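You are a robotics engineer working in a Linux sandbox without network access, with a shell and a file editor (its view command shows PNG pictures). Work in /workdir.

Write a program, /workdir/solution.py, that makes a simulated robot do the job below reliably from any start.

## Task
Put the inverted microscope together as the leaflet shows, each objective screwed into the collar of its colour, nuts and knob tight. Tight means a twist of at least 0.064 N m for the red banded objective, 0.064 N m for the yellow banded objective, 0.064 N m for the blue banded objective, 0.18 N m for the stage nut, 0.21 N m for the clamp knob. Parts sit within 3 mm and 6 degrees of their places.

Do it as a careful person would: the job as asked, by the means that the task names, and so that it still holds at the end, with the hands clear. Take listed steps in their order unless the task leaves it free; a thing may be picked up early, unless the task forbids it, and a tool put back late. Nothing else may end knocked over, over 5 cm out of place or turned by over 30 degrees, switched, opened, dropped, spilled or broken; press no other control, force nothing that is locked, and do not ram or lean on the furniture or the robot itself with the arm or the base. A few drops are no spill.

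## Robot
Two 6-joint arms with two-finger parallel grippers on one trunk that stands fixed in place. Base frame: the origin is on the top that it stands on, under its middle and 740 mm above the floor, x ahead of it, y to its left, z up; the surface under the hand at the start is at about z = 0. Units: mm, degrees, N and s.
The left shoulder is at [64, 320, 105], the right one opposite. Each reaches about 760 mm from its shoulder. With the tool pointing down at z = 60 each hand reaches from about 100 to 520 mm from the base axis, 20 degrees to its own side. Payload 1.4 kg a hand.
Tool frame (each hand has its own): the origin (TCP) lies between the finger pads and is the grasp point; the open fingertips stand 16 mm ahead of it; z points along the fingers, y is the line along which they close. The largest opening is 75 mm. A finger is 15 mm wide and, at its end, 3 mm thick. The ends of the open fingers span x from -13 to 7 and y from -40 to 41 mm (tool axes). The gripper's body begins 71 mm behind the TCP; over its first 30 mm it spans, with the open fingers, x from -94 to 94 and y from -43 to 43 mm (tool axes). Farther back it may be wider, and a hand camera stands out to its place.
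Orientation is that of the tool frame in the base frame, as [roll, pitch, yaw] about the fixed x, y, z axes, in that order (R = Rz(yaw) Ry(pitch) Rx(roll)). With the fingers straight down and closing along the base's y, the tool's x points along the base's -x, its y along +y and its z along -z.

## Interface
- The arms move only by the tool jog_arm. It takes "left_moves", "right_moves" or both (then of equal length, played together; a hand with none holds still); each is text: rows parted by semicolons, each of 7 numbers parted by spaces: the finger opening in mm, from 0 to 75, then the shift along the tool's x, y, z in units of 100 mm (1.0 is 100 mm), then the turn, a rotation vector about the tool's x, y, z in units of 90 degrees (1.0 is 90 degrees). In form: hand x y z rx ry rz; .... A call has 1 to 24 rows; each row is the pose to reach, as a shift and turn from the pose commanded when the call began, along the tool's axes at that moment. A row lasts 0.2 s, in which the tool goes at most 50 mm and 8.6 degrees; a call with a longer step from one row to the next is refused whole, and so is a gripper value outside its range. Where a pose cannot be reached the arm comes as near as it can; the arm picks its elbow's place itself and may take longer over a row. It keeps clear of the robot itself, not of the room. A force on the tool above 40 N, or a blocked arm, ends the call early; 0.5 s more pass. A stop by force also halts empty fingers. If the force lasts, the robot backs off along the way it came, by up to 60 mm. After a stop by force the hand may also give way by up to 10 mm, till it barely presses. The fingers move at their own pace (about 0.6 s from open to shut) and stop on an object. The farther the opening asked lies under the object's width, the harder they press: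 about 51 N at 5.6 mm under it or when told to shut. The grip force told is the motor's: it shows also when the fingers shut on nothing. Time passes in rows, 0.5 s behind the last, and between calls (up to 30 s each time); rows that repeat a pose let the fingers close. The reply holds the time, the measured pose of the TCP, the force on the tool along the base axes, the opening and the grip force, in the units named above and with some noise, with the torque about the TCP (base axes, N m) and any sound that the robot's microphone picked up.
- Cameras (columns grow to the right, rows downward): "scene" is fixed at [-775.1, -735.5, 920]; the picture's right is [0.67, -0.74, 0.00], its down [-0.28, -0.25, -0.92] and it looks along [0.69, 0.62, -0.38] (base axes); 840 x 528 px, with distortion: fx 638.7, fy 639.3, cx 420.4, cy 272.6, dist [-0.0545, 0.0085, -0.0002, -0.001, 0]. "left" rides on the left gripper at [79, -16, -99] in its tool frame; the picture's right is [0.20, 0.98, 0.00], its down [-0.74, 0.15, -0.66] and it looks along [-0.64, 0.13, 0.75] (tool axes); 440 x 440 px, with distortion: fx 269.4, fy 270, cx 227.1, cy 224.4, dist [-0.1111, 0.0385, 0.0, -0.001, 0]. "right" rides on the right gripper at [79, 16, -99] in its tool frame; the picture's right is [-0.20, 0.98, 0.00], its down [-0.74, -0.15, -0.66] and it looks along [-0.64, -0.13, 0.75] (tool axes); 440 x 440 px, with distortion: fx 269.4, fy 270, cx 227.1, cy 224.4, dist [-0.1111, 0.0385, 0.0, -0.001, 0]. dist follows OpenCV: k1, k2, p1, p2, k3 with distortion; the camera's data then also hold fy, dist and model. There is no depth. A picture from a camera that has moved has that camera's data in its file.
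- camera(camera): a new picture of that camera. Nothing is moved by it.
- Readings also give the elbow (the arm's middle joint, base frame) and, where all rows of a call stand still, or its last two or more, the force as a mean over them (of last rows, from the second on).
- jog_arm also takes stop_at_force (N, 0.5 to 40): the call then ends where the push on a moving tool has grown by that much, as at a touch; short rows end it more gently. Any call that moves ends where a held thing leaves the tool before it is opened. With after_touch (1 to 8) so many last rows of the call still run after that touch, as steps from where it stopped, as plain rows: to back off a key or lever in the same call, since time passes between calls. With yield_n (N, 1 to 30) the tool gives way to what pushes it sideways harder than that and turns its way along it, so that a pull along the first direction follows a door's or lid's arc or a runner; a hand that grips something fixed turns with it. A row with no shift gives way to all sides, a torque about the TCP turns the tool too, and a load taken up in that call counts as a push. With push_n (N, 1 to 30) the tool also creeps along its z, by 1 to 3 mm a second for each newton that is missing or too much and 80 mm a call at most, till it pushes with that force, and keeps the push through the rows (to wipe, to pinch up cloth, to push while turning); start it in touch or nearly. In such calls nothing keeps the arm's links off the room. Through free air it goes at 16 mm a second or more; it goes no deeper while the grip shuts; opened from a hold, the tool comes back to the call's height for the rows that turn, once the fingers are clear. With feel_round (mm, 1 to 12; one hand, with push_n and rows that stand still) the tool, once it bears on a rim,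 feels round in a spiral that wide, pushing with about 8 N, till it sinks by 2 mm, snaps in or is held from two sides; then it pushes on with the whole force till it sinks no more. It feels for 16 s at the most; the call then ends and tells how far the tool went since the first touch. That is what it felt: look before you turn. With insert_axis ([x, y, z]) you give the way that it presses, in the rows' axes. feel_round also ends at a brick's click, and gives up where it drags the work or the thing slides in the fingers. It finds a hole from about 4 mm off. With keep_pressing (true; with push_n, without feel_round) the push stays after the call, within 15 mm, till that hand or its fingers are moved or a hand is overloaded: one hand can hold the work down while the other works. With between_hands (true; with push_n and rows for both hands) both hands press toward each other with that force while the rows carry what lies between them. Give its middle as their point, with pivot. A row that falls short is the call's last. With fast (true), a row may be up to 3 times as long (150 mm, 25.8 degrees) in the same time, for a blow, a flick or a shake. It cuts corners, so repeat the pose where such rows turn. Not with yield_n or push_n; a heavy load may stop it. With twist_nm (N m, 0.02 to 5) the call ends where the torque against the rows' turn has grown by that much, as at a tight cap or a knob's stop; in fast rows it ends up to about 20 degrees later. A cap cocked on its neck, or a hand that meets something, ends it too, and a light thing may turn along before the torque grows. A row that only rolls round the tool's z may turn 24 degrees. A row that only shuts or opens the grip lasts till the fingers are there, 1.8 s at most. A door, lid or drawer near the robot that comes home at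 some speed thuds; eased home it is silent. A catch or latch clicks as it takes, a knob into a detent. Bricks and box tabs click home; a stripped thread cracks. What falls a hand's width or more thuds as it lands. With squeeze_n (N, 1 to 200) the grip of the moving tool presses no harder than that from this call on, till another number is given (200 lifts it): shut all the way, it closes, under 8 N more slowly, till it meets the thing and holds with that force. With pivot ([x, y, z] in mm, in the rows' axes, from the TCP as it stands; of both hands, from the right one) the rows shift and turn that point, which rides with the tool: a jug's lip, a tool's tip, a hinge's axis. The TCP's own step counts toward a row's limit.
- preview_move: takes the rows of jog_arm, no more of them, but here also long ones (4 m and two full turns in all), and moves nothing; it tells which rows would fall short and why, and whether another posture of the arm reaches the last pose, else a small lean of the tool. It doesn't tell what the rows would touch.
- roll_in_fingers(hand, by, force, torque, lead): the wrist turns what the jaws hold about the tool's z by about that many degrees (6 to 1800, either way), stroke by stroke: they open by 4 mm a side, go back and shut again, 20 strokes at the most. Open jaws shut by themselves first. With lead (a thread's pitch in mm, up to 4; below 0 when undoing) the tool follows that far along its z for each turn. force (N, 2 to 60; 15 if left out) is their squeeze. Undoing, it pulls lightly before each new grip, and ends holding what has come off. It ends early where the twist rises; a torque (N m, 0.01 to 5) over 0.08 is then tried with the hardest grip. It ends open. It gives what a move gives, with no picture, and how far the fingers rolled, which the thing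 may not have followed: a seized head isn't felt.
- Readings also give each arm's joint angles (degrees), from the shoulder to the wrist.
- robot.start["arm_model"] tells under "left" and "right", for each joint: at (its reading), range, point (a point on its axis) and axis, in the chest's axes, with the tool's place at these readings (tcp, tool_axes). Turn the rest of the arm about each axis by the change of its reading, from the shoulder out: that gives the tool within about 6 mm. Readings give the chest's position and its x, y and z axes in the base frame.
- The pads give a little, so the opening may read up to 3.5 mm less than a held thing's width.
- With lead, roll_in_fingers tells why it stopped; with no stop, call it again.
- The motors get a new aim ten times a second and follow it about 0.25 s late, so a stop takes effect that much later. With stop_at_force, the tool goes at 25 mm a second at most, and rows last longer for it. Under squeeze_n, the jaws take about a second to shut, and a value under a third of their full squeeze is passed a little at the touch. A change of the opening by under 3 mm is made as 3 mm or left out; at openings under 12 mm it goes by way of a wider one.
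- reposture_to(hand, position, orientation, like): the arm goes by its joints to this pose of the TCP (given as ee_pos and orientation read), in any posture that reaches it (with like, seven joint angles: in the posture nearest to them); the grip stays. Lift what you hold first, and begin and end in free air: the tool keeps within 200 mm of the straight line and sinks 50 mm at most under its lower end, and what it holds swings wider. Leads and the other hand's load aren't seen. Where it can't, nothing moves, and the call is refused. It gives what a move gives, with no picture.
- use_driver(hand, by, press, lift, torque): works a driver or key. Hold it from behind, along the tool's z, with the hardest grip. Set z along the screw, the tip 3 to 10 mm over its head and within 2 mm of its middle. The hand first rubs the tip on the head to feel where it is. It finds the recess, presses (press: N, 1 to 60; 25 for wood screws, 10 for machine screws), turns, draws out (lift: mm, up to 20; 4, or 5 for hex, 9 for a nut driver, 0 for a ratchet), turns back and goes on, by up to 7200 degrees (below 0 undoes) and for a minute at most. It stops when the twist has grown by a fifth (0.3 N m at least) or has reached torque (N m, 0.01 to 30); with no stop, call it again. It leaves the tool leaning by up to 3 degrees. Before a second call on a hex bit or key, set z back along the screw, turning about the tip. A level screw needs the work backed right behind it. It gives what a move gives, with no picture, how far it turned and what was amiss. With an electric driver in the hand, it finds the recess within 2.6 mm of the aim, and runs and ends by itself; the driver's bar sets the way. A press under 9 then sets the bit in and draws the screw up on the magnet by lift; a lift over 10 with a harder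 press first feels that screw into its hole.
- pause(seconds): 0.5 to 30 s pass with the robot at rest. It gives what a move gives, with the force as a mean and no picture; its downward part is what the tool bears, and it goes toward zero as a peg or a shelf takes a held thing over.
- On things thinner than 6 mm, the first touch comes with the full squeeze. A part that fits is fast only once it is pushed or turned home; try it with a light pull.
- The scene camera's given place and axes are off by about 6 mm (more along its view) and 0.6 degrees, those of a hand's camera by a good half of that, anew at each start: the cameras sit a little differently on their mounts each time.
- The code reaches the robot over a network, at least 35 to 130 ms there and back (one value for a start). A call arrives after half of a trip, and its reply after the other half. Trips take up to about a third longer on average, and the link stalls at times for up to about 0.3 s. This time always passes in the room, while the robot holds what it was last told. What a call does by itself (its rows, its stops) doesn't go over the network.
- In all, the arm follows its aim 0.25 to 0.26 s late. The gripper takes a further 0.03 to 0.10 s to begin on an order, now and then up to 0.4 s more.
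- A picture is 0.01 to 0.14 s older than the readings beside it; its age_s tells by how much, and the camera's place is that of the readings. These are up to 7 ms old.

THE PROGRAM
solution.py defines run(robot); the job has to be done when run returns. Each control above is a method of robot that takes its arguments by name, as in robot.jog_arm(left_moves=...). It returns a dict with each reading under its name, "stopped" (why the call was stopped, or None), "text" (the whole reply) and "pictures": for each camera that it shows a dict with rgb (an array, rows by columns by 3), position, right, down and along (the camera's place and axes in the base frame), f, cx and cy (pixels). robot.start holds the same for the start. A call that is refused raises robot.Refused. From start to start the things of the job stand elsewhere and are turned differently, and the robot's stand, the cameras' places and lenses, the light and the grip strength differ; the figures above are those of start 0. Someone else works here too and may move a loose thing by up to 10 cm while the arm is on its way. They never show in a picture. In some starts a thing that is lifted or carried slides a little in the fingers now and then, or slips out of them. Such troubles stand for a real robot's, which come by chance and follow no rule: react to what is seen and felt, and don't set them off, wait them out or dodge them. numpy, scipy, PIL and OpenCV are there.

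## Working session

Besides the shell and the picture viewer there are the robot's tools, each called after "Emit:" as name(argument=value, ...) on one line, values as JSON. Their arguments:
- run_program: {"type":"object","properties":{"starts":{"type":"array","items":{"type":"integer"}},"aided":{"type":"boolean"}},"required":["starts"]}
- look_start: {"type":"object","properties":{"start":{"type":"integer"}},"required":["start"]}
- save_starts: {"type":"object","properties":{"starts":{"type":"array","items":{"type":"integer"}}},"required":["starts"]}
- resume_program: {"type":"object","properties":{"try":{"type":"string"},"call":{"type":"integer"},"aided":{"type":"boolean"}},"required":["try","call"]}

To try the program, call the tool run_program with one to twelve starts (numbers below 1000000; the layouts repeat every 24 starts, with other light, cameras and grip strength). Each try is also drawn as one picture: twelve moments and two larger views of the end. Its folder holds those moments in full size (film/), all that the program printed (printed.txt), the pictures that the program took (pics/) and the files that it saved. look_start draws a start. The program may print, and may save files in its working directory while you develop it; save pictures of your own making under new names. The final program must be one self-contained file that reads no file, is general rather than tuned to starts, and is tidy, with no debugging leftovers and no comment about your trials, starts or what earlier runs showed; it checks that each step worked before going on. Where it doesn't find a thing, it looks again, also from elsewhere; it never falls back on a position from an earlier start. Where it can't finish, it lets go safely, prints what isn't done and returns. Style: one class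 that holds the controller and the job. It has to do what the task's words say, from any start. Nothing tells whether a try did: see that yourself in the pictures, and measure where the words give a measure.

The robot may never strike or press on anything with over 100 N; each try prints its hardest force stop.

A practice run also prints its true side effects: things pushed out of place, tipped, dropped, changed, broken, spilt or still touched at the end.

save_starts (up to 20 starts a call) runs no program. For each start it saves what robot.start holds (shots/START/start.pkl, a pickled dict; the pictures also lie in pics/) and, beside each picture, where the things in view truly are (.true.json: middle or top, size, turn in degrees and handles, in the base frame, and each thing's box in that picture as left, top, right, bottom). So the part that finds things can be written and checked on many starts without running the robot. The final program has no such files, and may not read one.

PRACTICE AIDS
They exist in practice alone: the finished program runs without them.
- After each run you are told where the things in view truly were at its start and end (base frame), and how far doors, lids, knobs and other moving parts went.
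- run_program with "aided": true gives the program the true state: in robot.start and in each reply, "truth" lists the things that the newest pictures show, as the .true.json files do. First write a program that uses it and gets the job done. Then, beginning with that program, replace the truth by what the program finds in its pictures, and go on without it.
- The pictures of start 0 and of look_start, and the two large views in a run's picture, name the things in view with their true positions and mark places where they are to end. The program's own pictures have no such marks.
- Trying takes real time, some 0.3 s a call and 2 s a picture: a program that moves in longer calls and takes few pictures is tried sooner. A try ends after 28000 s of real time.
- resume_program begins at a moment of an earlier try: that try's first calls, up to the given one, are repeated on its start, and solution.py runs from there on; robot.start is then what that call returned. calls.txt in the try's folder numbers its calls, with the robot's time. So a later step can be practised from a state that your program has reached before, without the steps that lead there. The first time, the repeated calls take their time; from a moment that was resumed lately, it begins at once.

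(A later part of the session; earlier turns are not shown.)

```bash
cd /workdir && cat src/b_see.py
```

```text
# ---------------------------------------------------------------- the job

STOCK = {kind: 2 if kind in ('stage nut', 'eyepiece', 'eyecup') else 1 for kind in MODELS}
# Turn about its own axis after which a thing looks the same (others: any turn).
PERIOD = {'stand': 360, 'leaflet': 360, 'nosepiece': 360, 'lamp arm': 360, 'stage plate': 180, 'lamp pillar': 180}


def job_step(name, kind, host, seat, depth, twist=0., lead=1., rest=0.):
    """A part, what it goes on, its final pose there, and how far it slides on.

    A screwed part also has the torque that makes it tight, its lead, and the height at which its thread takes.
    """
    return Record(name=name, kind=kind, host=host, seat=seat, depth=depth, twist=twist, lead=lead, rest=rest)


STEPS = [
    job_step('nosepiece', 'nosepiece', 'stand', pose((28, 0, 52.2)), 10.1),
    *[job_step(kind, kind, 'nosepiece', COLLARS[colour] @ shift(Z, 7.75), 5, .064, .75, 2.3)
      for kind, colour in (('red objective', RED), ('yellow objective', YELLOW), ('blue objective', BLUE))],
    job_step('stage plate', 'stage plate', 'stand', shift(Z, 110), 22),
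    *[job_step(f'stage nut {i + 1}', 'stage nut', 'stand', pose((x, y, 120)), 12, .18, 1, 6) for i, (x, y) in enumerate(STUDS)],
    job_step('dish ring', 'dish ring', 'stage plate', shift(Z, 3), 7),
    job_step('culture dish', 'culture dish', 'dish ring', shift(Z, 12), 5),
    job_step('lamp pillar', 'lamp pillar', 'stand', pose((112.55, 0, 50)), 50),
    job_step('lamp arm', 'lamp arm', 'lamp pillar', shift(Z, 146), 35),
    job_step('clamp knob', 'clamp knob', 'lamp pillar', shift(Z, 168), 13, .21, 1, 6),
    job_step('condenser', 'condenser', 'lamp arm', LAMP_RING @ shift(Z, -19.9), 36.2),
    job_step('light filter', 'light filter', 'condenser', shift(Z, 42.3), 5.7),
    job_step('lamp housing', 'lamp housing', 'lamp arm', LAMP_RING @ shift(Z, 16.3), 12),
    *[job_step(f'eyepiece {i + 1}', 'eyepiece', 'stand', tube @ shift(Z, -22), 22) for i, tube in enumerate(TUBES)],
    *[job_step(f'eyecup {i + 1}', 'eyecup', f'eyepiece {i + 1}', shift(Z, 44), 10) for i in range(2)]]

# Where each part can be gripped: ahead of its axis, beside it and the fingertips' height,
# then its width there, the hand's headings in the part's frame, and a handicap.
ALONG, ACROSS, ROUND = (0, 180), (90, 270), range(0, 360, 15)
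GRIPS = {
    'nosepiece': [(0, 0, 15, 21.2, ROUND, 0)],
    'red objective': [(0, 0, 18.6, 22.5, ROUND, 0)],
    'yellow objective': [(0, 0, 20, 22.5, ROUND, 0)],
    'blue objective': [(0, 0, 24, 22.5, ROUND, 0)],
    'stage plate': [(0, y, 2, 52.5, ALONG, 0) for y in (48.5, -48.5)] + [(0, y, 2, 57.5, ACROSS, 3) for y in (51, -51)],
    'stage nut': [(0, 0, 4, 26, ROUND, 0)],
    'dish ring': [(0, 0, 9, 58, ROUND, 0)],
    'culture dish': [(0, 0, 6.8, 35, ROUND, 0)],
    'lamp pillar': [(0, 0, z, width, turns, 0) for z in (104, 120) for width, turns in ((32, ALONG), (26, ACROSS))],
    'lamp arm': [(-50, 0, 3, 22.6, [0], 0), (50, 0, 3, 22.6, [180], 0), (0, 0, 16.3, 35.7, ACROSS, 0)],
    'clamp knob': [(0, 0, 4, 32, ROUND, 0)],
    'condenser': [(0, 0, 38, 39.7, ROUND, 0)],
    'light filter': [(0, 0, 7.5, 31.6, ROUND, 0)],
    'lamp housing': [(0, 0, 22, 49.5, ROUND, 0)],
    'eyepiece': [(0, 0, 29, 29.7, ROUND, 0)],
    'eyecup': [(0, y, 13, 8, ROUND, 0) for y in (16.2, -16.2)]}
SQUEEZE = {'culture dish': 8, 'eyecup': 30, 'light filter': 20}
PITCHES = np.array([0, 7, 14, 21, 28, 35, 40, 45, 50])
PAD = shift(Z, 10)
ON_TABLE = (30, 30, .1, .1, .1, 15)
LEAN = {'stand': .02, 'lamp pillar': .4, 'lamp arm': .7}
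WIDE = (7, 6, 5, 4, 3, 2, 2)
HIGH, LOW = 195, 62


def grip_poses(place, pitch, turn):
    """Hand poses that put the fingertips at a place, leaning by `pitch` about their closing line."""
    lowest = 5.5 * np.cos(np.radians(pitch)) + 6.6 * np.sin(np.radians(pitch))
    return spin(Z, turn) @ pose(place) @ shift(Z, lowest) @ spin(Y, 180 - pitch) @ inverse(PAD)


def idle_turn(kind, offset):
    """The share of a pose's turn about z that makes no difference to a kind of thing."""
    turn = np.degrees(np.arctan2(offset[1, 0] - offset[0, 1], offset[0, 0] + offset[1, 1]))
    return PERIOD[kind] * round(turn / PERIOD[kind]) if kind in PERIOD else turn


class Assembler:
    """Controls both arms, keeps track of all things, and does the job."""

    def __init__(self, robot):
        self.robot = robot
        self.state, self.cov = np.zeros(0), np.zeros((0, 0))
        self.things = [Record(kind=kind, frame=None, carrier=None, trust=0, tight=False, slots=self.new_slots(ON_TABLE))
                       for kind, count in STOCK.items() for _ in range(count)]
        self.arms = [self.new_arm(name) for name in ('left', 'right')]
        self.note(robot.start)
        self.fitted = {}
        self.random = np.random.default_rng(0)
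        cells = grid(np.arange(0, 760, 25), np.arange(-950, 951, 25), [15])
        self.cells = cells[self.in_work_area(cells)]
        self.unseen, self.searching = np.ones(len(self.cells)), False

    # ------------------------------------------------------------ the filter

    def new_slots(self, spread):
        start = len(self.state)
        self.state, self.cov = np.pad(self.state, (0, len(spread))), np.pad(self.cov, (0, len(spread)))
        slots = np.arange(start, len(self.state))
        self.cov[slots, slots] = np.square(spread)
        return slots

    def new_arm(self, name):
        start = self.robot.start
        foot = np.add(start['arm_model'][name]['point'][0], start['chest position'])
        read = self.read_pose(start, name)
        slots = self.new_slots(np.r_[FOOT_SPREAD[name], ARM_SPREAD[6:]])
        return Record(name=name, base=pose((*foot[:2], 0)), slots=slots, aim=read, last_look=read,
                      mount=inverse(read) @ self.camera_pose(start['pictures'][name]), opening=75., opened=75.,
                      table=None, held=None, way_out=None, blocked=np.zeros((0, 6)), parked=False)

    @staticmethod
    def read_pose(reply, name):
        turn = Rotation.from_euler('xyz', reply[name + '_orientation'], degrees=True)
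        return pose(reply[name + '_ee_pos'], turn.as_rotvec(degrees=True))

    @staticmethod
    def camera_pose(picture):
        turn = Rotation.from_matrix(np.transpose([picture[key] for key in ('right', 'down', 'along')]))
        return pose(picture['position'], turn.as_rotvec(degrees=True))

    def note(self, reply):
        for arm in self.arms:
            arm.read, arm.gap = self.read_pose(reply, arm.name), reply[arm.name + '_finger_gap']
            arm.force, arm.torque = (np.array(reply[arm.name + key]) for key in ('_contact_force', '_wrist_torque'))

    def tool(self, arm, state=None):
        """Where a hand truly is."""
        state = self.state if state is None else state
        return chain(arm.base, solve(arm.base, arm.read)[0], state[..., arm.slots])[-1]

    def camera(self, arm, state=None):
        state = self.state if state is None else state
        return self.tool(arm, state) @ arm.mount @ twist(state[..., arm.slots[MOUNT]])

    def place_of(self, thing, state=None):
        """Where a thing truly is. It rests on the table, in a hand or on the stand."""
        if thing.frame is None:
            raise RuntimeError(f'the {thing.kind} is not where it was')
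        state = self.state if state is None else state
        own = thing.frame @ twist(state[thing.slots])
        if thing.carrier is None:
            return own
        return (self.tool if self.is_arm(thing.carrier) else self.place_of)(thing.carrier, state) @ own

    def is_arm(self, carrier):
        return any(carrier is arm for arm in self.arms)

    def put(self, thing, frame, spread, carrier=None, axes=None):
        """Start a thing's estimate afresh at a pose in its carrier. The spread is along its own axes or along `axes`."""
        thing.frame, thing.carrier = frame, carrier
        self.state[thing.slots] = self.cov[thing.slots] = self.cov[:, thing.slots] = 0
        root = np.linalg.solve(screws(frame), screws(frame if axes is None else axes)) * spread
        self.cov[np.ix_(thing.slots, thing.slots)] = root @ root.T

    def ancestry(self, thing):
        """A thing and all that carries it."""
        if thing is None or self.is_arm(thing):
            return []
        return [thing] + self.ancestry(thing.carrier)

    def motions(self, state):
        """For each hand, camera and thing: the world motion that each entry of the state gives it."""
        found = {}
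        for arm in self.arms:
            nudged = np.tile(state, (len(arm.slots), 1))
            nudged[np.arange(len(arm.slots)), arm.slots] += .01
            for key, locate in ((id(arm), self.tool), (arm.name, self.camera)):
                here, found[key] = locate(arm, state), np.zeros((6, len(state)))
                found[key][:, arm.slots] = screws(here) @ untwist(inverse(here) @ locate(arm, nudged)).T / .01
        for thing in sorted(self.known(), key=lambda thing: len(self.ancestry(thing))):
            found[id(thing)] = found.get(id(thing.carrier), np.zeros((6, len(state)))).copy()
            found[id(thing)][:, thing.slots] = screws(self.place_of(thing, state))
        return found

    def known(self, kind=None):
        return [thing for thing in self.things
                if kind in (None, thing.kind) and all(link.frame is not None for link in self.ancestry(thing))]

    # ------------------------------------------------------------ seeing

    def picture(self, arm):
        """Take a picture, and let the drift forget as much as the hand has moved since the last one."""
        shot = self.robot.camera(camera=arm.name)['pictures'][arm.name]
        arm.read = self.camera_pose(shot) @ inverse(arm.mount)
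        moved, arm.last_look = untwist(inverse(arm.last_look) @ arm.read), arm.read
        keep, slots = np.exp(-.6 - norm(moved[:3]) / 100 - norm(moved[3:]) / 30), arm.slots[PLAY.start:]
        self.state[slots] *= keep
        self.cov[slots] *= keep
        self.cov[:, slots] *= keep
        self.cov[slots, slots] += (1 - keep ** 2) * ARM_SPREAD[PLAY.start:] ** 2
        image = cv2.GaussianBlur(np.asarray(shot['rgb'], np.float32), (0, 0), .6)
        noise = np.median(norm(image[:200, 2:] - image[:200, :-2]))
        view = Record(arm=arm, image=image, grain=max(.6 * noise, .008 * np.median(image[:200])), maps={},
                      lens=np.array([[shot['f'], 0, shot['cx']], [0, shot['fy'], shot['cy']], [0, 0, 1]]),
                      distortion=np.array(shot['dist'], float))
        rows, columns = image.shape[:2]
        pixels = grid(np.arange(2, rows, 4), np.arange(2, columns, 4))[:, ::-1]
        rays, camera = rays_of(view, pixels), self.camera(arm)
        owner = cast(self.scene(arm, self.state), rays)[2]
        hand = ((owner >= 0) & (owner < 3)).reshape(-1, len(range(2, columns, 4))).astype(np.uint8)
        view.open = cv2.dilate(cv2.resize(hand, (columns, rows), interpolation=cv2.INTER_NEAREST), np.ones((7, 7))) == 0
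        bare = pixels[(owner < 0) & self.in_work_area(self.on_level(camera, rays, 0)) & view.open[pixels[:, 1], pixels[:, 0]]]
        if len(bare) > 1500 or arm.table is None:
            arm.table = np.median(hues(image)[bare[:, 1], bare[:, 0]], 0)
        view.table = arm.table
        return view

    @staticmethod
    def on_level(camera, rays, height):
        """Where rays from a camera meet a level plane."""
        rays = rays @ camera[:3, :3].T
        return camera[:3, 3] + rays * ((height - camera[2, 3]) / np.minimum(rays[:, 2], -1e-3))[:, None]

    def in_work_area(self, points):
        reach = np.array([norm(points[..., :2] - arm.base[:2, 3]) for arm in self.arms])
        return (reach.min(0) < 700) & (reach.min(0) > 90) & (norm(points[..., :2]) > 70) & (points[..., 0] > -20)

    def scene(self, arm, state):
        """Models and poses in a hand's camera: its fingers, its palm, then all known things."""
        seen_from = inverse(self.camera(arm, state))
        tool = seen_from @ self.tool(arm, state)
        hand = [(finger, tool @ shift(Y, side * arm.gap / 2)) for finger, side in zip(FINGERS, (1, -1))] + [(PALM, tool)]
        return hand + [(MODELS[thing.kind], seen_from @ self.place_of(thing, state)) for thing in self.known()]

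    def index_of(self, thing):
        return 3 + [other is thing for other in self.known()].index(True)

    def match(self, view, things, reaches=(3, 2.5, 2, 2), fingers=False, guess=None):
        """Fit the state to a picture's edges, without yet believing it.

        `guess` maps points in the camera to where a coarse search has found them.
        """
        arm, state = view.arm, self.state.copy()
        owners = [arm] * 3 + self.known()
        subjects = [i for i, owner in enumerate(owners) if any(owner is thing for thing in things) or i < 2 * fingers]
        motions, cov = self.motions(state), self.cov
        for stage, reach in enumerate([None] * (guess is not None) + list(reaches)):
            scene, camera = self.scene(arm, state), self.camera(arm, state)
            if stage % 2 == 0 or stage == 1 and guess is not None:
                edges = subjects and trace(view, scene, subjects)
                if not (edges and len(edges.curve)):
                    return Record(state=self.state, cov=self.cov, quality={}, extent={}, surprise=0, agreed=0, expected=0)
                room = elbow_room(edges)
            frames = np.array([frame for _, frame in scene])
            point = carry(frames[edges.owner], edges.local[:, None])[:, 0]
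            pixel = project(view, point)
            if reach is None:
                offset = ((project(view, carry(guess, point)) - pixel) * edges.normal).sum(1)
                clear, weight = 0 * offset, .2
            else:
                offset, clear = measure(view, edges, pixel, reach, room if reach <= 3 else None)
                weight = clear * (room.min(1) > 2.2) / (1 + (offset / (.25 * reach)) ** 2) / (.17 * reach) ** 2
            weight = weight * np.minimum(1, 5 / np.bincount(edges.curve)[edges.curve])
            slope = np.stack([((project(view, point + .01 * axis) - pixel) * edges.normal).sum(1) / .01
                              for axis in (X, Y, Z)], -1) @ camera[:3, :3].T
            rows = np.c_[slope, np.cross(carry(camera, point), slope)]
            information, pull = np.zeros_like(self.cov), np.zeros_like(state)
            for index in np.unique(edges.owner):
                mine, motion = edges.owner == index, motions[id(owners[index])] - motions[arm.name]
                weighted = rows[mine].T * weight[mine]
                information += motion.T @ (weighted @ rows[mine]) @ motion
                pull += motion.T @ (weighted @ (offset[mine] + rows[mine] @ (motion @ (state - self.state))))
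            gain = np.linalg.inv(np.eye(len(state)) + information @ self.cov)
            cov = self.cov @ gain
            state, surprise = self.state + cov @ pull, (gain @ pull) @ cov @ pull
        plain = edges.sides[:, 0] == edges.sides[:, 1]
        count = np.where(plain, .3, 1) * np.where(room.min(1) > 2.2, 1, .2)
        agreed = np.bincount(edges.owner, count * (clear > .2) * (abs(offset) < .9), len(owners))
        extent = np.bincount(edges.owner, count, len(owners))
        return Record(state=state, cov=(cov + cov.T) / 2, surprise=surprise, agreed=agreed.sum(), expected=extent.sum(),
                      quality={id(owners[i]): agreed[i] / (extent[i] + 1) for i in subjects},
                      extent={id(owners[i]): extent[i] for i in subjects})

    def believe(self, fit):
        self.state, self.cov = fit.state, fit.cov

    def search(self, view, kind):
        """The likeliest poses of a kind of thing standing on the table."""
        body, camera, period = MODELS[kind], self.camera(view.arm), PERIOD.get(kind, 0)
        slack, anchor = slack_for(body), body.centre * (kind != 'leaflet')
        rows, columns = view.open.shape
        pixels = grid(np.arange(0, columns, slack), np.arange(0, rows, slack))
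        points = self.on_level(camera, rays_of(view, pixels), anchor[2])
        distance = norm(points - camera[:3, 3])
        pixel_size = body.radius * view.lens[0, 0] / distance
        keep = self.in_work_area(points) & (distance < 650) & (pixel_size < 330)
        for thing in self.known():
            keep &= self.distance_to([thing], points) > 0
        materials = np.r_[body.cones[:, 10], body.quads[:, 12]]
        key = CREAM if CREAM in materials else int(materials.max() if kind.count('objective') == 0 else materials[3])
        if key != STEEL:
            present = (likeness(view, slack)[key] < .6) | ~view.open
            keep &= cv2.distanceTransform(present.astype(np.uint8), cv2.DIST_L2, 3)[pixels[:, 1], pixels[:, 0]] < .5 * pixel_size
        cells, found = (pixels // (22 * slack)) @ [1, 100], []
        for cell in np.unique(cells[keep]):
            spots = points[keep & (cells == cell)]
            size = pixel_size[keep & (cells == cell)].mean()
            turns = np.arange(0, 30, np.clip(130 * slack / size, 5, 15)) if period else np.zeros(1)
            away = (spots.mean(0) - camera[:3, 3]) @ [1, 1j, 0]
            for yaw in np.angle(away, True) + [-45, -15, 15] if kind == 'leaflet' else np.arange(0, period or 1, 30):
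                frames = pose(spots[:, None], (yaw + turns)[:, None] * Z).reshape(-1, 4, 4) @ pose(-anchor)
                middle = pose(spots.mean(0), (yaw + turns.mean()) * Z) @ pose(-anchor)
                edges = trace(view, [(body, inverse(camera) @ middle)], [0], max(3, size / 7), slack + 1, False)
                rating = rate(view, thinned(edges, 70), inverse(camera) @ frames, slack)
                found.append((rating.max(), frames[rating.argmax()]))
        best = []
        for rating, frame in sorted(found, key=lambda item: -item[0]):
            if rating < .2 or len(best) > slack:
                break
            change = [untwist(inverse(other) @ frame) for other in best]
            if all(norm(c[:3]) > min(.4 * body.radius, 40) or period and abs(c[5]) > 20 for c in change):
                best.append(frame)
        return best

    def distance_to(self, things, points):
        """Signed distance from points to the nearest solid of some things, up to 130 mm."""
        flat = points.reshape(-1, 3)
        nearest = np.full(len(flat), 130.)
        for thing in things:
            body = MODELS[thing.kind]
            local = carry(inverse(self.place_of(thing)), flat)
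            near = np.flatnonzero(((local - body.centre) ** 2).sum(1) < (body.radius + 130) ** 2)
            for solid in body.solids if len(near) else ():
                beyond = abs(carry(solid[:12].reshape(3, 4), local[near]))
                if not solid[13]:
                    beyond = np.c_[norm(beyond[:, :2]), np.full(len(near), -1e3), beyond[:, 2]]
                beyond -= solid[12:]
                nearest[near] = np.minimum(nearest[near], norm(np.maximum(beyond, 0)) + np.minimum(beyond.max(1), 0))
        return nearest.reshape(points.shape[:-1])

    def calibrate_mount(self, view):
        """Find how the camera sits on the hand from where it sees the fingers."""
        view = Record(**{**vars(view), 'open': view.open | True})
        edges = trace(view, self.scene(view.arm, self.state)[:3], (0, 1), aside=3)
        edges.local = edges.point
        moves = pose(grid(*[np.arange(-9, 9.1, 1.5)] * 3))
        fits = [self.match(view, [], (4, 3, 2, 2), True, moves[i]) for i in np.argsort(-rate(view, edges, moves, 2))[:4]]
        best = max(fits, key=lambda fit: fit.agreed)
        self.believe(best)
        return best.agreed / best.expected

    def appraise(self, view, thing, state):
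        """How well a thing's edges and colours agree with a picture."""
        scene = self.scene(view.arm, state)
        index = self.index_of(thing)
        edges = trace(view, scene, [index], 3)
        return rate(view, edges, scene[index][1][None], 1)[0] if len(edges.curve) else 0

    def home_in(self, view, thing, frame):
        """Refine a rough pose on the table by random trials, allowing for the camera's errors. Gives a pose in the camera."""
        body, camera = MODELS[thing.kind], self.camera(view.arm)
        self.put(thing, frame, ON_TABLE)
        seen, slack = inverse(camera) @ frame, slack_for(body)
        centre = carry(seen, [body.centre])[0]
        about = pose(centre, unit(np.cross(Z, centre)) * np.degrees(np.arccos(unit(centre)[2])))
        motions, aside = self.motions(self.state), 1.2 * slack * norm(centre) / view.lens[0, 0]
        slope = np.linalg.solve(screws(camera @ about), motions[id(thing)] - motions[view.arm.name])
        information = np.linalg.inv(slope @ self.cov @ slope.T) + np.diag(np.array([aside, aside, 99, 5, 5, 5]) ** -2.)
        root, count = np.linalg.cholesky(np.linalg.inv(information)), 40 * slack ** 2
        edges, draws = thinned(trace(view, [(body, seen)], [0], 4, 3, False), 130), np.zeros((1, 6))
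        for stage in range(4):
            draws = self.random.choice(draws, count) + self.random.normal(size=(count, 6)) @ root.T * .6 ** stage
            rating = rate(view, edges, about @ twist(draws) @ inverse(about) @ seen, max(slack - stage, 2))
            draws = draws[np.argsort(-rating)[:15]]
        return about @ twist(draws[0]) @ inverse(about) @ seen

    def try_out(self, view, thing, frame, seen):
        """Fit a thing on the table from a rough pose and its pose in the camera, and tell how convincing it looks."""
        self.put(thing, frame, ON_TABLE)
        guess = seen @ inverse(frame) @ self.camera(view.arm)
        fit = self.match(view, [thing], (4, 3, 2, 2) if thing.kind in GRIPS else WIDE, guess=guess)
        return np.sqrt(self.appraise(view, thing, fit.state) * fit.quality.get(id(thing), 0)), fit

    def scan(self, view, kinds):
        """Look in a picture for those things of some kinds whose place is not known."""
        def missing(kind):
            return next((thing for thing in self.things if thing.kind == kind and thing.frame is None), None)

        finds = []
        for kind in filter(missing, kinds):
            thing = missing(kind)
            for frame in self.search(view, kind):
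                seen = self.home_in(view, thing, frame)
                finds.append((self.try_out(view, thing, frame, seen)[0], kind, frame, seen))
                thing.frame = None
        for merit, kind, frame, seen in sorted(finds, key=lambda find: -find[0]):
            thing, room = missing(kind), self.distance_to(self.known(), carry(frame, [MODELS[kind].centre]))[0]
            if thing and room > 5 and merit > (.55 if kind in GRIPS else .63):
                self.believe(self.try_out(view, thing, frame, seen)[1])
                thing.trust = 0
                self.log('FOUND', kind, merit, untwist(self.place_of(thing))[[0, 1, 5]])

    def loosen(self, thing, spread, axes):
        """Allow for a thing having moved along some axes, which are given in its carrier."""
        root = np.linalg.solve(screws(thing.frame), screws(axes)) * spread
        self.cov[np.ix_(thing.slots, thing.slots)] += root @ root.T

    def track(self, view, thing, axes, spread, loosen=True):
        """Follow a thing that may have moved along some axes, which are given in its carrier."""
        scene, index = self.scene(view.arm, self.state), self.index_of(thing)
        edges = thinned(trace(view, scene, [index], 4, 3), 120)
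        edges.local, about = edges.point, scene[index][1] @ inverse(thing.frame) @ axes
        spread = spread * np.repeat([1, min(1, 25 / MODELS[thing.kind].radius)], 3)
        draws = self.random.normal(size=(4000, 6)) * np.linspace(0, 1.5, 4000)[:, None]
        moves = about @ twist(draws * spread) @ inverse(about)
        rating = rate(view, edges, moves, 2) / (1 + norm(draws) / 25) if len(edges.curve) > 8 else np.zeros(1)
        self.loosen(thing, .07 * spread, axes)
        if rating.max() > 1.12 * rating[0]:
            self.log('slip', thing.kind, (draws * spread)[rating.argmax()], rating.max(), rating[0])
            self.loosen(thing, loosen * .7 * spread, axes)
            self.believe(self.match(view, [thing], guess=moves[rating.argmax()]))

    def look(self, arm, released=None, spread=None):
        """Take a picture and update everything in it. Things that are plainly not where they were are sought anew."""
        view = self.picture(arm)
        if arm.held:
            self.track(view, arm.held, PAD, (3, .3, 4, .7, 5, .5), arm.held.trust > 0)
        things = [thing for thing in self.known() if thing.kind != 'leaflet']
        if released:
            self.believe(self.fit_scene(view, [thing for thing in things if thing is not released]))
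            self.track(view, released, released.frame, spread)
        first = fit = self.match(view, [released]) if released else self.fit_scene(view, things)
        doubted = [id(thing) for thing in things if fit.quality.get(id(thing), 0) < .35 and fit.extent.get(id(thing))]
        if doubted:
            fit = self.fit_scene(view, [thing for thing in things if id(thing) not in doubted and not released])
        self.believe(fit)
        view.merit = {id(thing): np.sqrt(self.appraise(view, thing, self.state) * first.quality[id(thing)])
                      for thing in things if first.extent.get(id(thing), 0) > 12}
        self.log('look', view, arm.name, f'{fit.agreed:.0f}/{fit.expected:.0f} s{fit.surprise:.0f}', [(t.kind, view.merit[id(t)]) for t in things if id(t) in view.merit])
        for thing in things:
            merit = view.merit.get(id(thing), .5)
            thing.trust = max(min(thing.trust + int(merit > .6) - int(merit < .42) - int(merit < .2), 2), -1)
            if thing.trust < 0 and thing.carrier is None:
                self.forget(thing)
        if any(thing.frame is None for thing in self.things):
            self.scan(view, ['stand'])
            self.scan(view, ['leaflet'])
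            if self.known('stand') and self.known('leaflet') or self.searching:
                self.scan(view, list(GRIPS))
                self.unseen *= 1 - .85 * self.sight(arm, self.camera(arm), self.cells, True)
        return view

    def forget(self, thing):
        """A thing is not where it was: the table round that place has to be searched again."""
        self.log('forget', thing.kind)
        if thing.frame is not None:
            apart = norm((self.cells - carry(self.place_of(thing), [MODELS[thing.kind].centre]))[:, :2])
            self.unseen = np.maximum(self.unseen, .02 + np.exp(-(apart / 110) ** 2))
        thing.frame = thing.carrier = None

    def fit_scene(self, view, things):
        """Match a picture with a short and a long reach; if the camera's pose is uncertain, also search its turn."""
        def score(fit):
            return fit.agreed - fit.surprise / 2

        arm, resting = view.arm, [thing for thing in things if not self.is_arm(thing.carrier)]
        fit = max(self.match(view, things), self.match(view, things, WIDE), key=score)
        camera, turning = self.camera(arm), np.linalg.solve(screws(self.camera(arm)), self.motions(self.state)[arm.name])
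        spread = np.sqrt(np.diag(turning @ self.cov @ turning.T))
        doubt = norm(spread[3:5]) + norm(spread[:2]) / 5
        if resting and (doubt > .6 or fit.agreed < .5 * fit.expected):
            edges = thinned(trace(view, self.scene(arm, self.state), [self.index_of(thing) for thing in resting], 7, 4), 200)
            edges.local, limit = edges.point, np.clip(2.5 * doubt, 2.4, 10.2)
            span, rolls = np.arange(-limit, limit + .1, .6), int(spread[5] * 1.5)
            turns = grid(span, span, np.arange(-rolls, rolls + 1) * 1.5)
            rating = rate(view, edges, pose(turn=turns), 3) if len(edges.curve) else np.zeros(len(turns))
            for _ in range(3):
                best = turns[rating.argmax()]
                fit = max(fit, self.match(view, things, WIDE, guess=pose(turn=best)), key=score)
                rating[norm(turns - best) < 1.6] = 0
        return fit
```

```bash
cd /workdir && sed -n 1,260p src/a_head.py; cat dev/tail.py; cat dev/ed.py; cat dev/ins.py; cat dev/go.py; cat dev/build.sh
```

```text
"""Puts the inverted microscope together as its leaflet shows.

The hand cameras are matched against models of the stand, the parts and the
fingers. One Kalman filter turns those matches into the poses of all things and
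into the errors of both arms, so every picture also improves the calibration.
Lengths are in mm and angles in degrees; poses are 4 x 4 matrices.
"""
from types import SimpleNamespace as Record

import cv2
import numpy as np
from scipy.sparse.csgraph import shortest_path
from scipy.spatial import cKDTree
from scipy.spatial.transform import Rotation

X, Y, Z = np.eye(3)


# ---------------------------------------------------------------- poses

def pose(place=(0, 0, 0), turn=(0, 0, 0)):
    """Pose from a position and a rotation vector; both may be stacks."""
    place, turn = np.broadcast_arrays(np.asarray(place, float), np.asarray(turn, float))
    out = np.zeros(place.shape[:-1] + (4, 4))
    out[..., :3, :3] = Rotation.from_rotvec(np.radians(turn).reshape(-1, 3)).as_matrix().reshape(place.shape + (3,))
    out[..., :3, 3] = place
    out[..., 3, 3] = 1
    return out


def spin(axis, angle):
    return pose(turn=np.multiply.outer(angle, axis))


def shift(axis, length):
    return pose(np.multiply.outer(length, axis))


def twist(six):
    return pose(six[..., :3], six[..., 3:])


def untwist(frame):
    turn = Rotation.from_matrix(frame[..., :3, :3].reshape(-1, 3, 3)).as_rotvec(degrees=True)
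    return np.concatenate([frame[..., :3, 3], turn.reshape(frame.shape[:-2] + (3,))], -1)


def inverse(frame):
    return np.linalg.inv(frame)


def carry(frame, points):
    """Points given in a frame, expressed in the frame's parent."""
    return np.asarray(points, float) @ np.swapaxes(frame[..., :3, :3], -1, -2) + frame[..., None, :3, 3]


def norm(vectors):
    return np.linalg.norm(vectors, axis=-1)


def unit(vectors):
    return vectors / np.maximum(norm(vectors), 1e-9)[..., None]


def screws(frame):
    """World motions (velocity at the origin, turn) for 1 mm or 1 degree along each axis of a frame."""
    axes = frame[:3, :3]
    return np.block([[axes, np.cross(frame[:3, 3], np.radians(axes).T).T], [0 * axes, np.radians(axes)]])


def grid(*ranges):
    return np.stack(np.meshgrid(*ranges, indexing='ij'), -1).reshape(-1, len(ranges))


# ---------------------------------------------------------------- models

# Colour of each material against the table's: log red/green, log blue/green and
# log brightness, then the spread of the hue and of the brightness.
COLOURS = np.array([
    [0., 0., -.05, .05, .35],
    [.02, -.01, -.05, .07, .55],
    [.06, -.08, 0., .045, .5],
    [.02, 0., -1.25, .12, .45],
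    [.9, -.06, -.7, .4, .6],
    [.22, -1.1, -.1, .45, .6],
    [-.45, .5, -.5, .27, .6],
    [.27, -.85, -.2, .35, .85],
    [-.65, -.48, -.7, .3, .7],
    [-.9, .02, -.55, .3, .5],
    [.48, .05, -.2, .22, .6],
    [.04, -.05, .35, .05, .4]])
TABLE, STEEL, CREAM, BLACK, RED, YELLOW, BLUE, BRASS, GREEN, TEAL, PINK, PAPER = range(len(COLOURS))
SOFT = 'no sharp edge'


def lathe(*profile, frame=np.eye(4), solid=True):
    """A turned body. The profile runs up its outside and down its inside: (radius, height, material onward)."""
    origin, (across, along, axis) = frame[:3, 3], frame[:3, :3].T
    cones = [[*origin, *axis, *a[:2], *b[:2], a[2]] for a, b in zip(profile, profile[1:])]
    arcs = [[*origin + axis * z, *across * r, *along * r] for r, z, *rest in profile if r and SOFT not in rest]
    radii, heights = np.array([point[:2] for point in profile]).T
    middle = frame @ shift(Z, (heights.max() + heights.min()) / 2)
    return dict(cones=cones, arcs=arcs, solids=[[*inverse(middle)[:3].flat, radii.max(), 0, np.ptp(heights) / 2]] * solid)


def corners(x0, x1, y, z):
    return np.array([(x0, -y, z), (x1, -y, z), (x1, y, z), (x0, y, z)], float)


def band(first, second, material, edges=''):
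    """Four faces between two rings of corners, with edges on the first ring (a), the second (b) or between (c)."""
    a, b = np.roll(first, -1, 0), np.roll(second, -1, 0)
    ends = dict(a=np.c_[first, a], b=np.c_[second, b], c=np.c_[first, second])
    return dict(quads=np.c_[first, a, b, second, [material] * 4], lines=[line for key in edges for line in ends[key]])


def block(x0, x1, y, z0, z1, material, edges='abc', hole=None, solid=True):
    """A box, with an upright rectangular hole (half length, half width) if one is given."""
    top, x = corners(x0, x1, y, z1), (x0 + x1) / 2
    dx, dy = hole or (0, 0)
    mouth = corners(x - dx, x + dx, dy, z1)
    pieces = [band(corners(x0, x1, y, z0), top, material, edges), band(top, mouth, material, 'b' * bool(hole))]
    if hole:
        pieces.append(band(mouth, corners(x - dx, x + dx, dy, z0), material))
    box = [*pose((-x, 0, -(z0 + z1) / 2))[:3].flat, (x1 - x0) / 2, y, (z1 - z0) / 2]
    return merged(*pieces, dict(solids=[box] * solid))


def merged(*pieces):
    widths = dict(cones=11, quads=13, arcs=9, lines=6, solids=15)
    return {key: np.array([row for piece in pieces for row in piece.get(key, ())], float).reshape(-1, width)
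            for key, width in widths.items()}


def model(*pieces):
    """Faces (cones, quads), edges (arcs, lines), solids to keep clear of, and a ball round it all."""
    body = Record(**merged(*pieces))
    ends = np.r_[body.cones[:, [0, 1, 2, 3, 4, 5, 6, 7]], body.cones[:, [0, 1, 2, 3, 4, 5, 8, 9]]]
    points = np.r_[ends[:, :3] + ends[:, 3:6] * ends[:, 7:], body.quads[:, :12].reshape(-1, 3)]
    reach = np.r_[ends[:, 6], np.zeros(4 * len(body.quads))]
    body.centre = (points.min(0) + points.max(0)) / 2
    body.radius = (norm(points - body.centre) + reach).max()
    return body


def edge_points(body, eye, density):
    """Points, tangents and curve numbers of a model's edges and outlines, about `density` to a radian of view."""
    walls = body.cones[body.cones[:, 9] > body.cones[:, 7]]
    origin, axis, (r0, z0, r1, z1) = walls[:, :3], walls[:, 3:6], walls[:, 6:10].T[..., None]
    height = ((eye - origin) * axis).sum(1, keepdims=True)
    toward = eye - origin - axis * height
    cos = np.clip((r0 + (r1 - r0) * (height - z0) / (z1 - z0)) / (norm(toward)[:, None] + 1e-6), -1, 1)
    lines = [body.lines]
    for side in (1, -1):
        out = unit(toward) * cos + side * np.cross(axis, unit(toward)) * np.sqrt(1 - cos ** 2)
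        lines.append(np.c_[origin + axis * z0 + out * r0, origin + axis * z1 + out * r1][abs(cos[:, 0]) < .99])
    lines = np.vstack(lines)
    curves = np.r_[body.arcs, np.c_[lines[:, :3], lines[:, 3:] - lines[:, :3], 0 * lines[:, :3]]]
    is_arc = np.arange(len(curves)) < len(body.arcs)
    length = norm(curves[:, 3:6]) * np.where(is_arc, 2 * np.pi, 1)
    counts = np.clip(np.round(length * density / norm(curves[:, :3] - eye)), 0, 70).astype(int)
    curve = np.repeat(np.arange(len(curves)), counts)
    t = ((np.arange(len(curve)) - (np.cumsum(counts) - counts)[curve] + .5) / counts[curve])[:, None]
    start, u, v = np.split(curves[curve], 3, axis=1)
    cos, sin, is_arc = np.cos(2 * np.pi * t), np.sin(2 * np.pi * t), is_arc[curve, None]
    return start + np.where(is_arc, u * cos + v * sin, u * t), unit(np.where(is_arc, v * cos - u * sin, u)), curve


def hits(body, eye, rays):
    """Distance to the first face of a model along each ray, and that face's material."""
    with np.errstate(all='ignore'):
        axis, offset, (r0, z0, r1, z1) = body.cones[:, 3:6], eye - body.cones[:, :3], body.cones[:, 6:10].T
        height, climb = (offset * axis).sum(1), rays @ axis.T
        ee, ed, dd = (offset ** 2).sum(1) - height ** 2, rays @ offset.T - climb * height, 1 - climb ** 2
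        slope = (r1 - r0) / (z1 - z0)
        radius = r0 + slope * (height - z0)
        a, b = dd - (slope * climb) ** 2, ed - radius * slope * climb
        root = np.sqrt(b * b - a * (ee - radius ** 2) - .05 * abs(a))
        flat = (z0 - height) / climb
        r = np.sqrt(ee + 2 * flat * ed + flat ** 2 * dd)
        cones = np.where((z0 == z1) & ((r - r0) * (r - r1) <= 0) & (flat > 0), flat, np.inf)
        for t in ((-b - root) / a, (root - b) / a):
            z = height + t * climb
            cones = np.where(((z - z0) * (z - z1) <= 0) & (t > 0) & (t < cones), t, cones)
        quad = body.quads[:, :12].reshape(-1, 4, 3) - eye
        normal = np.cross(quad[:, 2] - quad[:, 0], quad[:, 3] - quad[:, 1])
        t = (quad[:, 0] * normal).sum(1) / (rays @ normal.T)
        side = [rays @ np.cross(quad[:, i - 1], quad[:, i]).T for i in range(4)]
        within = (np.minimum.reduce(side) >= -1e-6) | (np.maximum.reduce(side) <= 1e-6)
        depths = np.c_[cones, np.where(within & (t > 0), t, np.inf)]
    return depths.min(1), np.r_[body.cones[:, 10], body.quads[:, 12]].astype(int)[depths.argmin(1)]


TUBES = [pose((-138.9, y, 121.5), -25 * Y) for y in (32, -32)]
STUDS = [(-67.5, 62), (67.5, -62)]
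LAMP_RING = shift(X, -112.5)
COLLARS = {RED: spin(Z, 180) @ shift(X, 28), YELLOW: spin(Z, 60) @ shift(X, 28), BLUE: spin(Z, -60) @ shift(X, 28)}


def stand_model():
    """The stand, seen from the middle of its four posts; x points from the eyepiece tubes to the pillar's socket."""
    pieces = [block(-155.1, 140.7, 75, 0, 44, CREAM, ''), block(-149.1, 134.7, 69, 44, 50, CREAM, ''),
              lathe((19.85, 50, STEEL, SOFT), (19.85, 52.2, STEEL), (0, 52.2), frame=shift(X, 28)),
              block(22, 34, 4, 52, 62.3, STEEL), block(90.8, 134.4, 25.8, 50, 99.8, CREAM, hole=(13.15, 16.16)),
              block(-150, -97, 59.6, 50, 77, CREAM, ''), block(-106, -97, 59.6, 77, 106, CREAM, ''),
              band(corners(-150, -97, 59.6, 77), corners(-98, -97, 59.6, 107), CREAM)]
    for side, x, tube in zip((1, -1), (-149.1, 134.7), TUBES):
        rounding = dict(solid=False)
        pieces += [
            lathe((6, -147, CREAM, SOFT), (6, 132, SOFT), frame=pose((0, 69 * side, 44), 90 * Y), **rounding),
            lathe((6, -67, CREAM, SOFT), (6, 67, SOFT), frame=pose((x, 0, 44), 90 * X), **rounding),
            lathe((14.86, -31.7, BLACK), (14.86, 0, BLACK), (11.7, 0, BLACK), (11.7, -25, BLACK, SOFT), (0, -25), frame=tube),
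            lathe((18.9, 75, BLACK), (18.9, 87.2, BLACK), (0, 87.2), frame=pose((-67.6, 0, 28), -90 * side * X)),
            dict(lines=[(-140, 75.2 * side, z, 125, 75.2 * side, z) for z in (8, 10.9)])]
    pieces += [lathe((6.95, 50, STEEL), (6.95, 110, STEEL), (0, 110), frame=pose((x, y, 0)))
               for x in (67.5, -67.5) for y in (62, -62)]
    pieces += [lathe((3, 110, STEEL, SOFT), (3, 131.3, STEEL, SOFT), (0, 132), frame=pose((x, y, 0))) for x, y in STUDS]
    return model(*pieces)


def finger_model(side):
    """One finger in the tool's axes, with its pad at y = 0."""
    def ring(z, far, thick):
        return np.array([(6.6, 0, z), (6.6, side * thick, z), (far, side * thick, z), (far, side * (8 - z) / 18, z)])

    rings = [ring(15.5, -3.5, 2.3), ring(-12.5, -28.7, 7.1), ring(-56, -68.3, 25.3), ring(-64, -75, 25.3)]
    lines = np.array([(6.6, 2.92, 12, 6.6, 6.68, -9), (6.9, 8.37, -16, 6.6, 23.71, -52),
                      (-10.05, -.29, 8, -58.22, 2.77, -45)])
    return model(*[band(a, b, BLACK) for a, b in zip(rings, rings[1:])], dict(lines=lines * ([1, side, 1] * 2)))


def objective_model(height, colour):
    return model(lathe((8.2, 0, BRASS), (8.2, 5, STEEL, SOFT), (11.3, 5, STEEL), (11.2, height - 14, colour),
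                       (11.2, height - 8, STEEL), (11.2, height - 7.2, STEEL, SOFT), (4.9, height, STEEL),
                       (2.7, height, BLACK), (0, height)))


def nut_model(radius, height, material):
    ribs = radius + .38
    return model(lathe((radius - 6, 0, material), (radius - 6, 4, material, SOFT), (radius, 4, material),
                       (ribs, 4.8, material, SOFT), (ribs, height - .8, material, SOFT), (radius, height, material),
                       (3, height, BLACK), (0, height)))


def leaflet_model():
    """The board on its easel, with the dark patch of its last drawing. It leans back along x."""
    board = shift(Z, 4.4) @ spin(Y, -60)
    sheet, patch = carry(board, corners(0, 302, 210.3, 0)), carry(board @ shift(Y, -146.5), corners(20, 72.2, 27.3, .9))
    return model(dict(quads=[[*sheet.flat, PAPER], [*patch.flat, BLACK]],
                      lines=np.r_[np.c_[sheet, np.roll(sheet, 1, 0)], np.c_[patch, np.roll(patch, 1, 0)]],
                      solids=[[*inverse(board @ pose((151, 0, -20)))[:3].flat, 158, 218, 25],
                              [*pose((-110, 0, -20))[:3].flat, 90, 210, 20]]))


FINGERS = [finger_model(1), finger_model(-1)]
PALM = model(block(-94, 8, 70, -110, -62, BLACK, ''), band(corners(-94, 8, 70, -62), corners(-94, 8, 0, -62), BLACK))
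MODELS = {
    'stand': stand_model(),
    'leaflet': leaflet_model(),
    'nosepiece': model(


# ================= development only =================
import os, pickle, time, traceback
np.set_printoptions(precision=2, suppress=True, linewidth=200)
_print=print
def print(*a,**k):
    with open('log.txt','a') as f: _print(*a,file=f)
class Proxy:
    def __init__(s, robot, n=0):
        s.r=robot; s.start=robot.start; s.Refused=robot.Refused; s.n=n; s.t=robot.start.get('t',0); s.replies=[]
    def __getattr__(s, name):
        def call(**kw):
            o=getattr(s.r,name)(**kw); s.n+=1; s.t=o.get('t',s.t); s.last=o
            s.replies.append((s.n,name,kw,{k:v for k,v in o.items() if k!='pictures'}))
            ex=[x for x in o['text'].split('\n') if x.strip() and not x.startswith(('left_','right_','t:','chest','left joints','right joints'))]
            if name!='camera' and (ex or o['stopped']): print(f'   [{s.n}] TEXT',[x[:110] for x in ex] or o['stopped'])
            return o
        return call
def overlay_(A,view,scale=2):
    im=cv2.resize((np.clip(view.image/np.percentile(view.image[:250],95)*.85,0,1)**.8*255).astype('uint8'),None,fx=scale,fy=scale,interpolation=cv2.INTER_CUBIC)
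    sc=A.scene(view.arm,A.state); e=trace(view,sc,range(len(sc)),4)
    for u in (e.pixel+.5)*scale-.5: cv2.circle(im,(int(u[0]*16),int(u[1]*16)),12,(255,0,255),-1,cv2.LINE_AA,4)
    return np.ascontiguousarray(im[:400*scale][::-1,::-1,::-1])
def dump_(A,path):
    d={k:v for k,v in vars(A).items() if k!='robot'}
    for arm in A.arms:
        if hasattr(arm,'view'): arm.view.maps={}
    pickle.dump((A.robot.n,d),open(path,'wb'))
LOOKS=[]; SHORT={k:k.split()[0] if 'objective' in k else k.split()[-1] for k in MODELS}
def log_(A,*w):
    n=A.robot.n
    if w[0]=='look':
        os.makedirs('ov',exist_ok=True); cv2.imwrite(f'ov/{n:04d}.jpg',overlay_(A,w[1]),[1,88]); v=w[1]; w=w[:1]+w[2:]
        LOOKS.append(dict(n=n,arm=v.arm.name,gap=v.arm.gap,cam=A.camera(v.arm),tool=A.tool(v.arm),read=v.arm.read,things=[(t.kind,A.place_of(t),'hand' if A.is_arm(t.carrier) else t.carrier and t.carrier.kind,v.merit.get(id(t))) for t in A.known()]))
    if w[:2]==('CK','TROUBLE') and isinstance(w[2],ValueError): print(traceback.format_exc()[-700:])
    if w[0]=='CK':
        os.makedirs('ck',exist_ok=True); dump_(A,f'ck/{n}.pkl')
    w=[' '.join(f'{SHORT[k]}{round(100*m)}' for k,m in x) if isinstance(x,list) and x and isinstance(x[0],tuple) else x for x in w]
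    print(f'[{n} {A.robot.t:.0f}s]',*[round(float(x),2) if isinstance(x,(float,np.floating)) else str(x).replace('\n','') for x in w])
Assembler.log=log_
def run(robot):
    t=time.time(); res=open('/workdir/dev/resume.txt').read().split() if robot.start.get('t',0)>0 or 'arm_model' not in robot.start else None
    if res:
        n,d=pickle.load(open(res[0],'rb')); A=Assembler.__new__(Assembler); vars(A).update(d); A.robot=Proxy(robot,n)
    if not res: A=Assembler(Proxy(robot))
    try:
        if res and len(res)>1: exec(open(res[1]).read(),{**globals(),'A':A})
        else: A.assemble()
    except Exception: print(traceback.format_exc()[-900:]); _print(traceback.format_exc()[-120:])
    pickle.dump(A.robot.replies,open('replies.pkl','wb')); dump_(A,'end.pkl'); pickle.dump(LOOKS,open('looks.pkl','wb'))
    for th in A.known(): print('END',th.kind,untwist(A.place_of(th)),th.carrier.kind if th.carrier is not None and not A.is_arm(th.carrier) else '')
    _print('real time',round(time.time()-t),'cpu',round(time.process_time()))
def sub(path, old, new):
    path='/workdir/src/'+{'a':'a_head.py','b':'b_see.py','c':'c_move.py','d':'d_job.py'}[path]
    s=open(path).read(); assert s.count(old)==1, (s.count(old), old); open(path,'w').write(s.replace(old,new))
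def redef(path, name, new):
    """replace a method (or top-level def) by name"""
    import re
    path='/workdir/src/'+{'a':'a_head.py','b':'b_see.py','c':'c_move.py','d':'d_job.py'}[path]
    s=open(path).read(); m=re.search(r'^( *)def '+name+r'\(.*?(?=\n\n+ {0,4}(?:def |@|# ---|class |[A-Z_]+ = )|\Z)',s,re.S|re.M); assert m,name
    if new: s=s[:m.start()]+new.strip('\n')+s[m.end():]
    else: s=s[:m.start()]+s[m.end():].lstrip('\n')
    open(path,'w').write(s.rstrip('\n')+'\n')
import sys,re,glob,collections
T=collections.defaultdict(list)
for d in sorted(glob.glob(f'/workdir/runs/{sys.argv[1]}*')):
    cur=None
    for l in open(d+'/log.txt'):
        m=re.search(r'CK (.*) brought',l)
        v=lambda:[[float(x) for x in g.split()] for g in re.findall(r'\[([-\d. e+]+)\]',l.split(']',1)[1])]
        if m: cur=[d.split('start')[1]+':']; T[re.sub(r' \d','',m[1])].append(cur)
        elif cur is None: pass
        elif ' pecked ' in l: cur.append(f'k{v()[1][2]:.0f}')
        elif ' seen ' in l and '  seen' not in l: cur.append(f'P{v()[0][2]:.0f}')
        elif ' eased ' in l: cur.append(f'E{v()[0][2]:.0f}')
        elif ' inspected ' in l: cur.append(f'={v()[0][2]:.1f}/{l.split()[-1][1:]}' if v() else '=?')
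        elif ' plan ' in l: cur=None
for k,c in T.items():
    if len(sys.argv)<3 or re.search(sys.argv[2],k): print(k,'|',' '.join(''.join(x[:14])+('..' if len(x)>14 else '') for x in c))
for st in STEPS:
    if st.name not in A.fitted and not A.persist(A.fit,st,tries=1): break
#!/bin/sh
cd /workdir; cat src/[a-d]_*.py dev/tail.py > solution.py; python3 -c "import ast;ast.parse(open('solution.py').read())"
```

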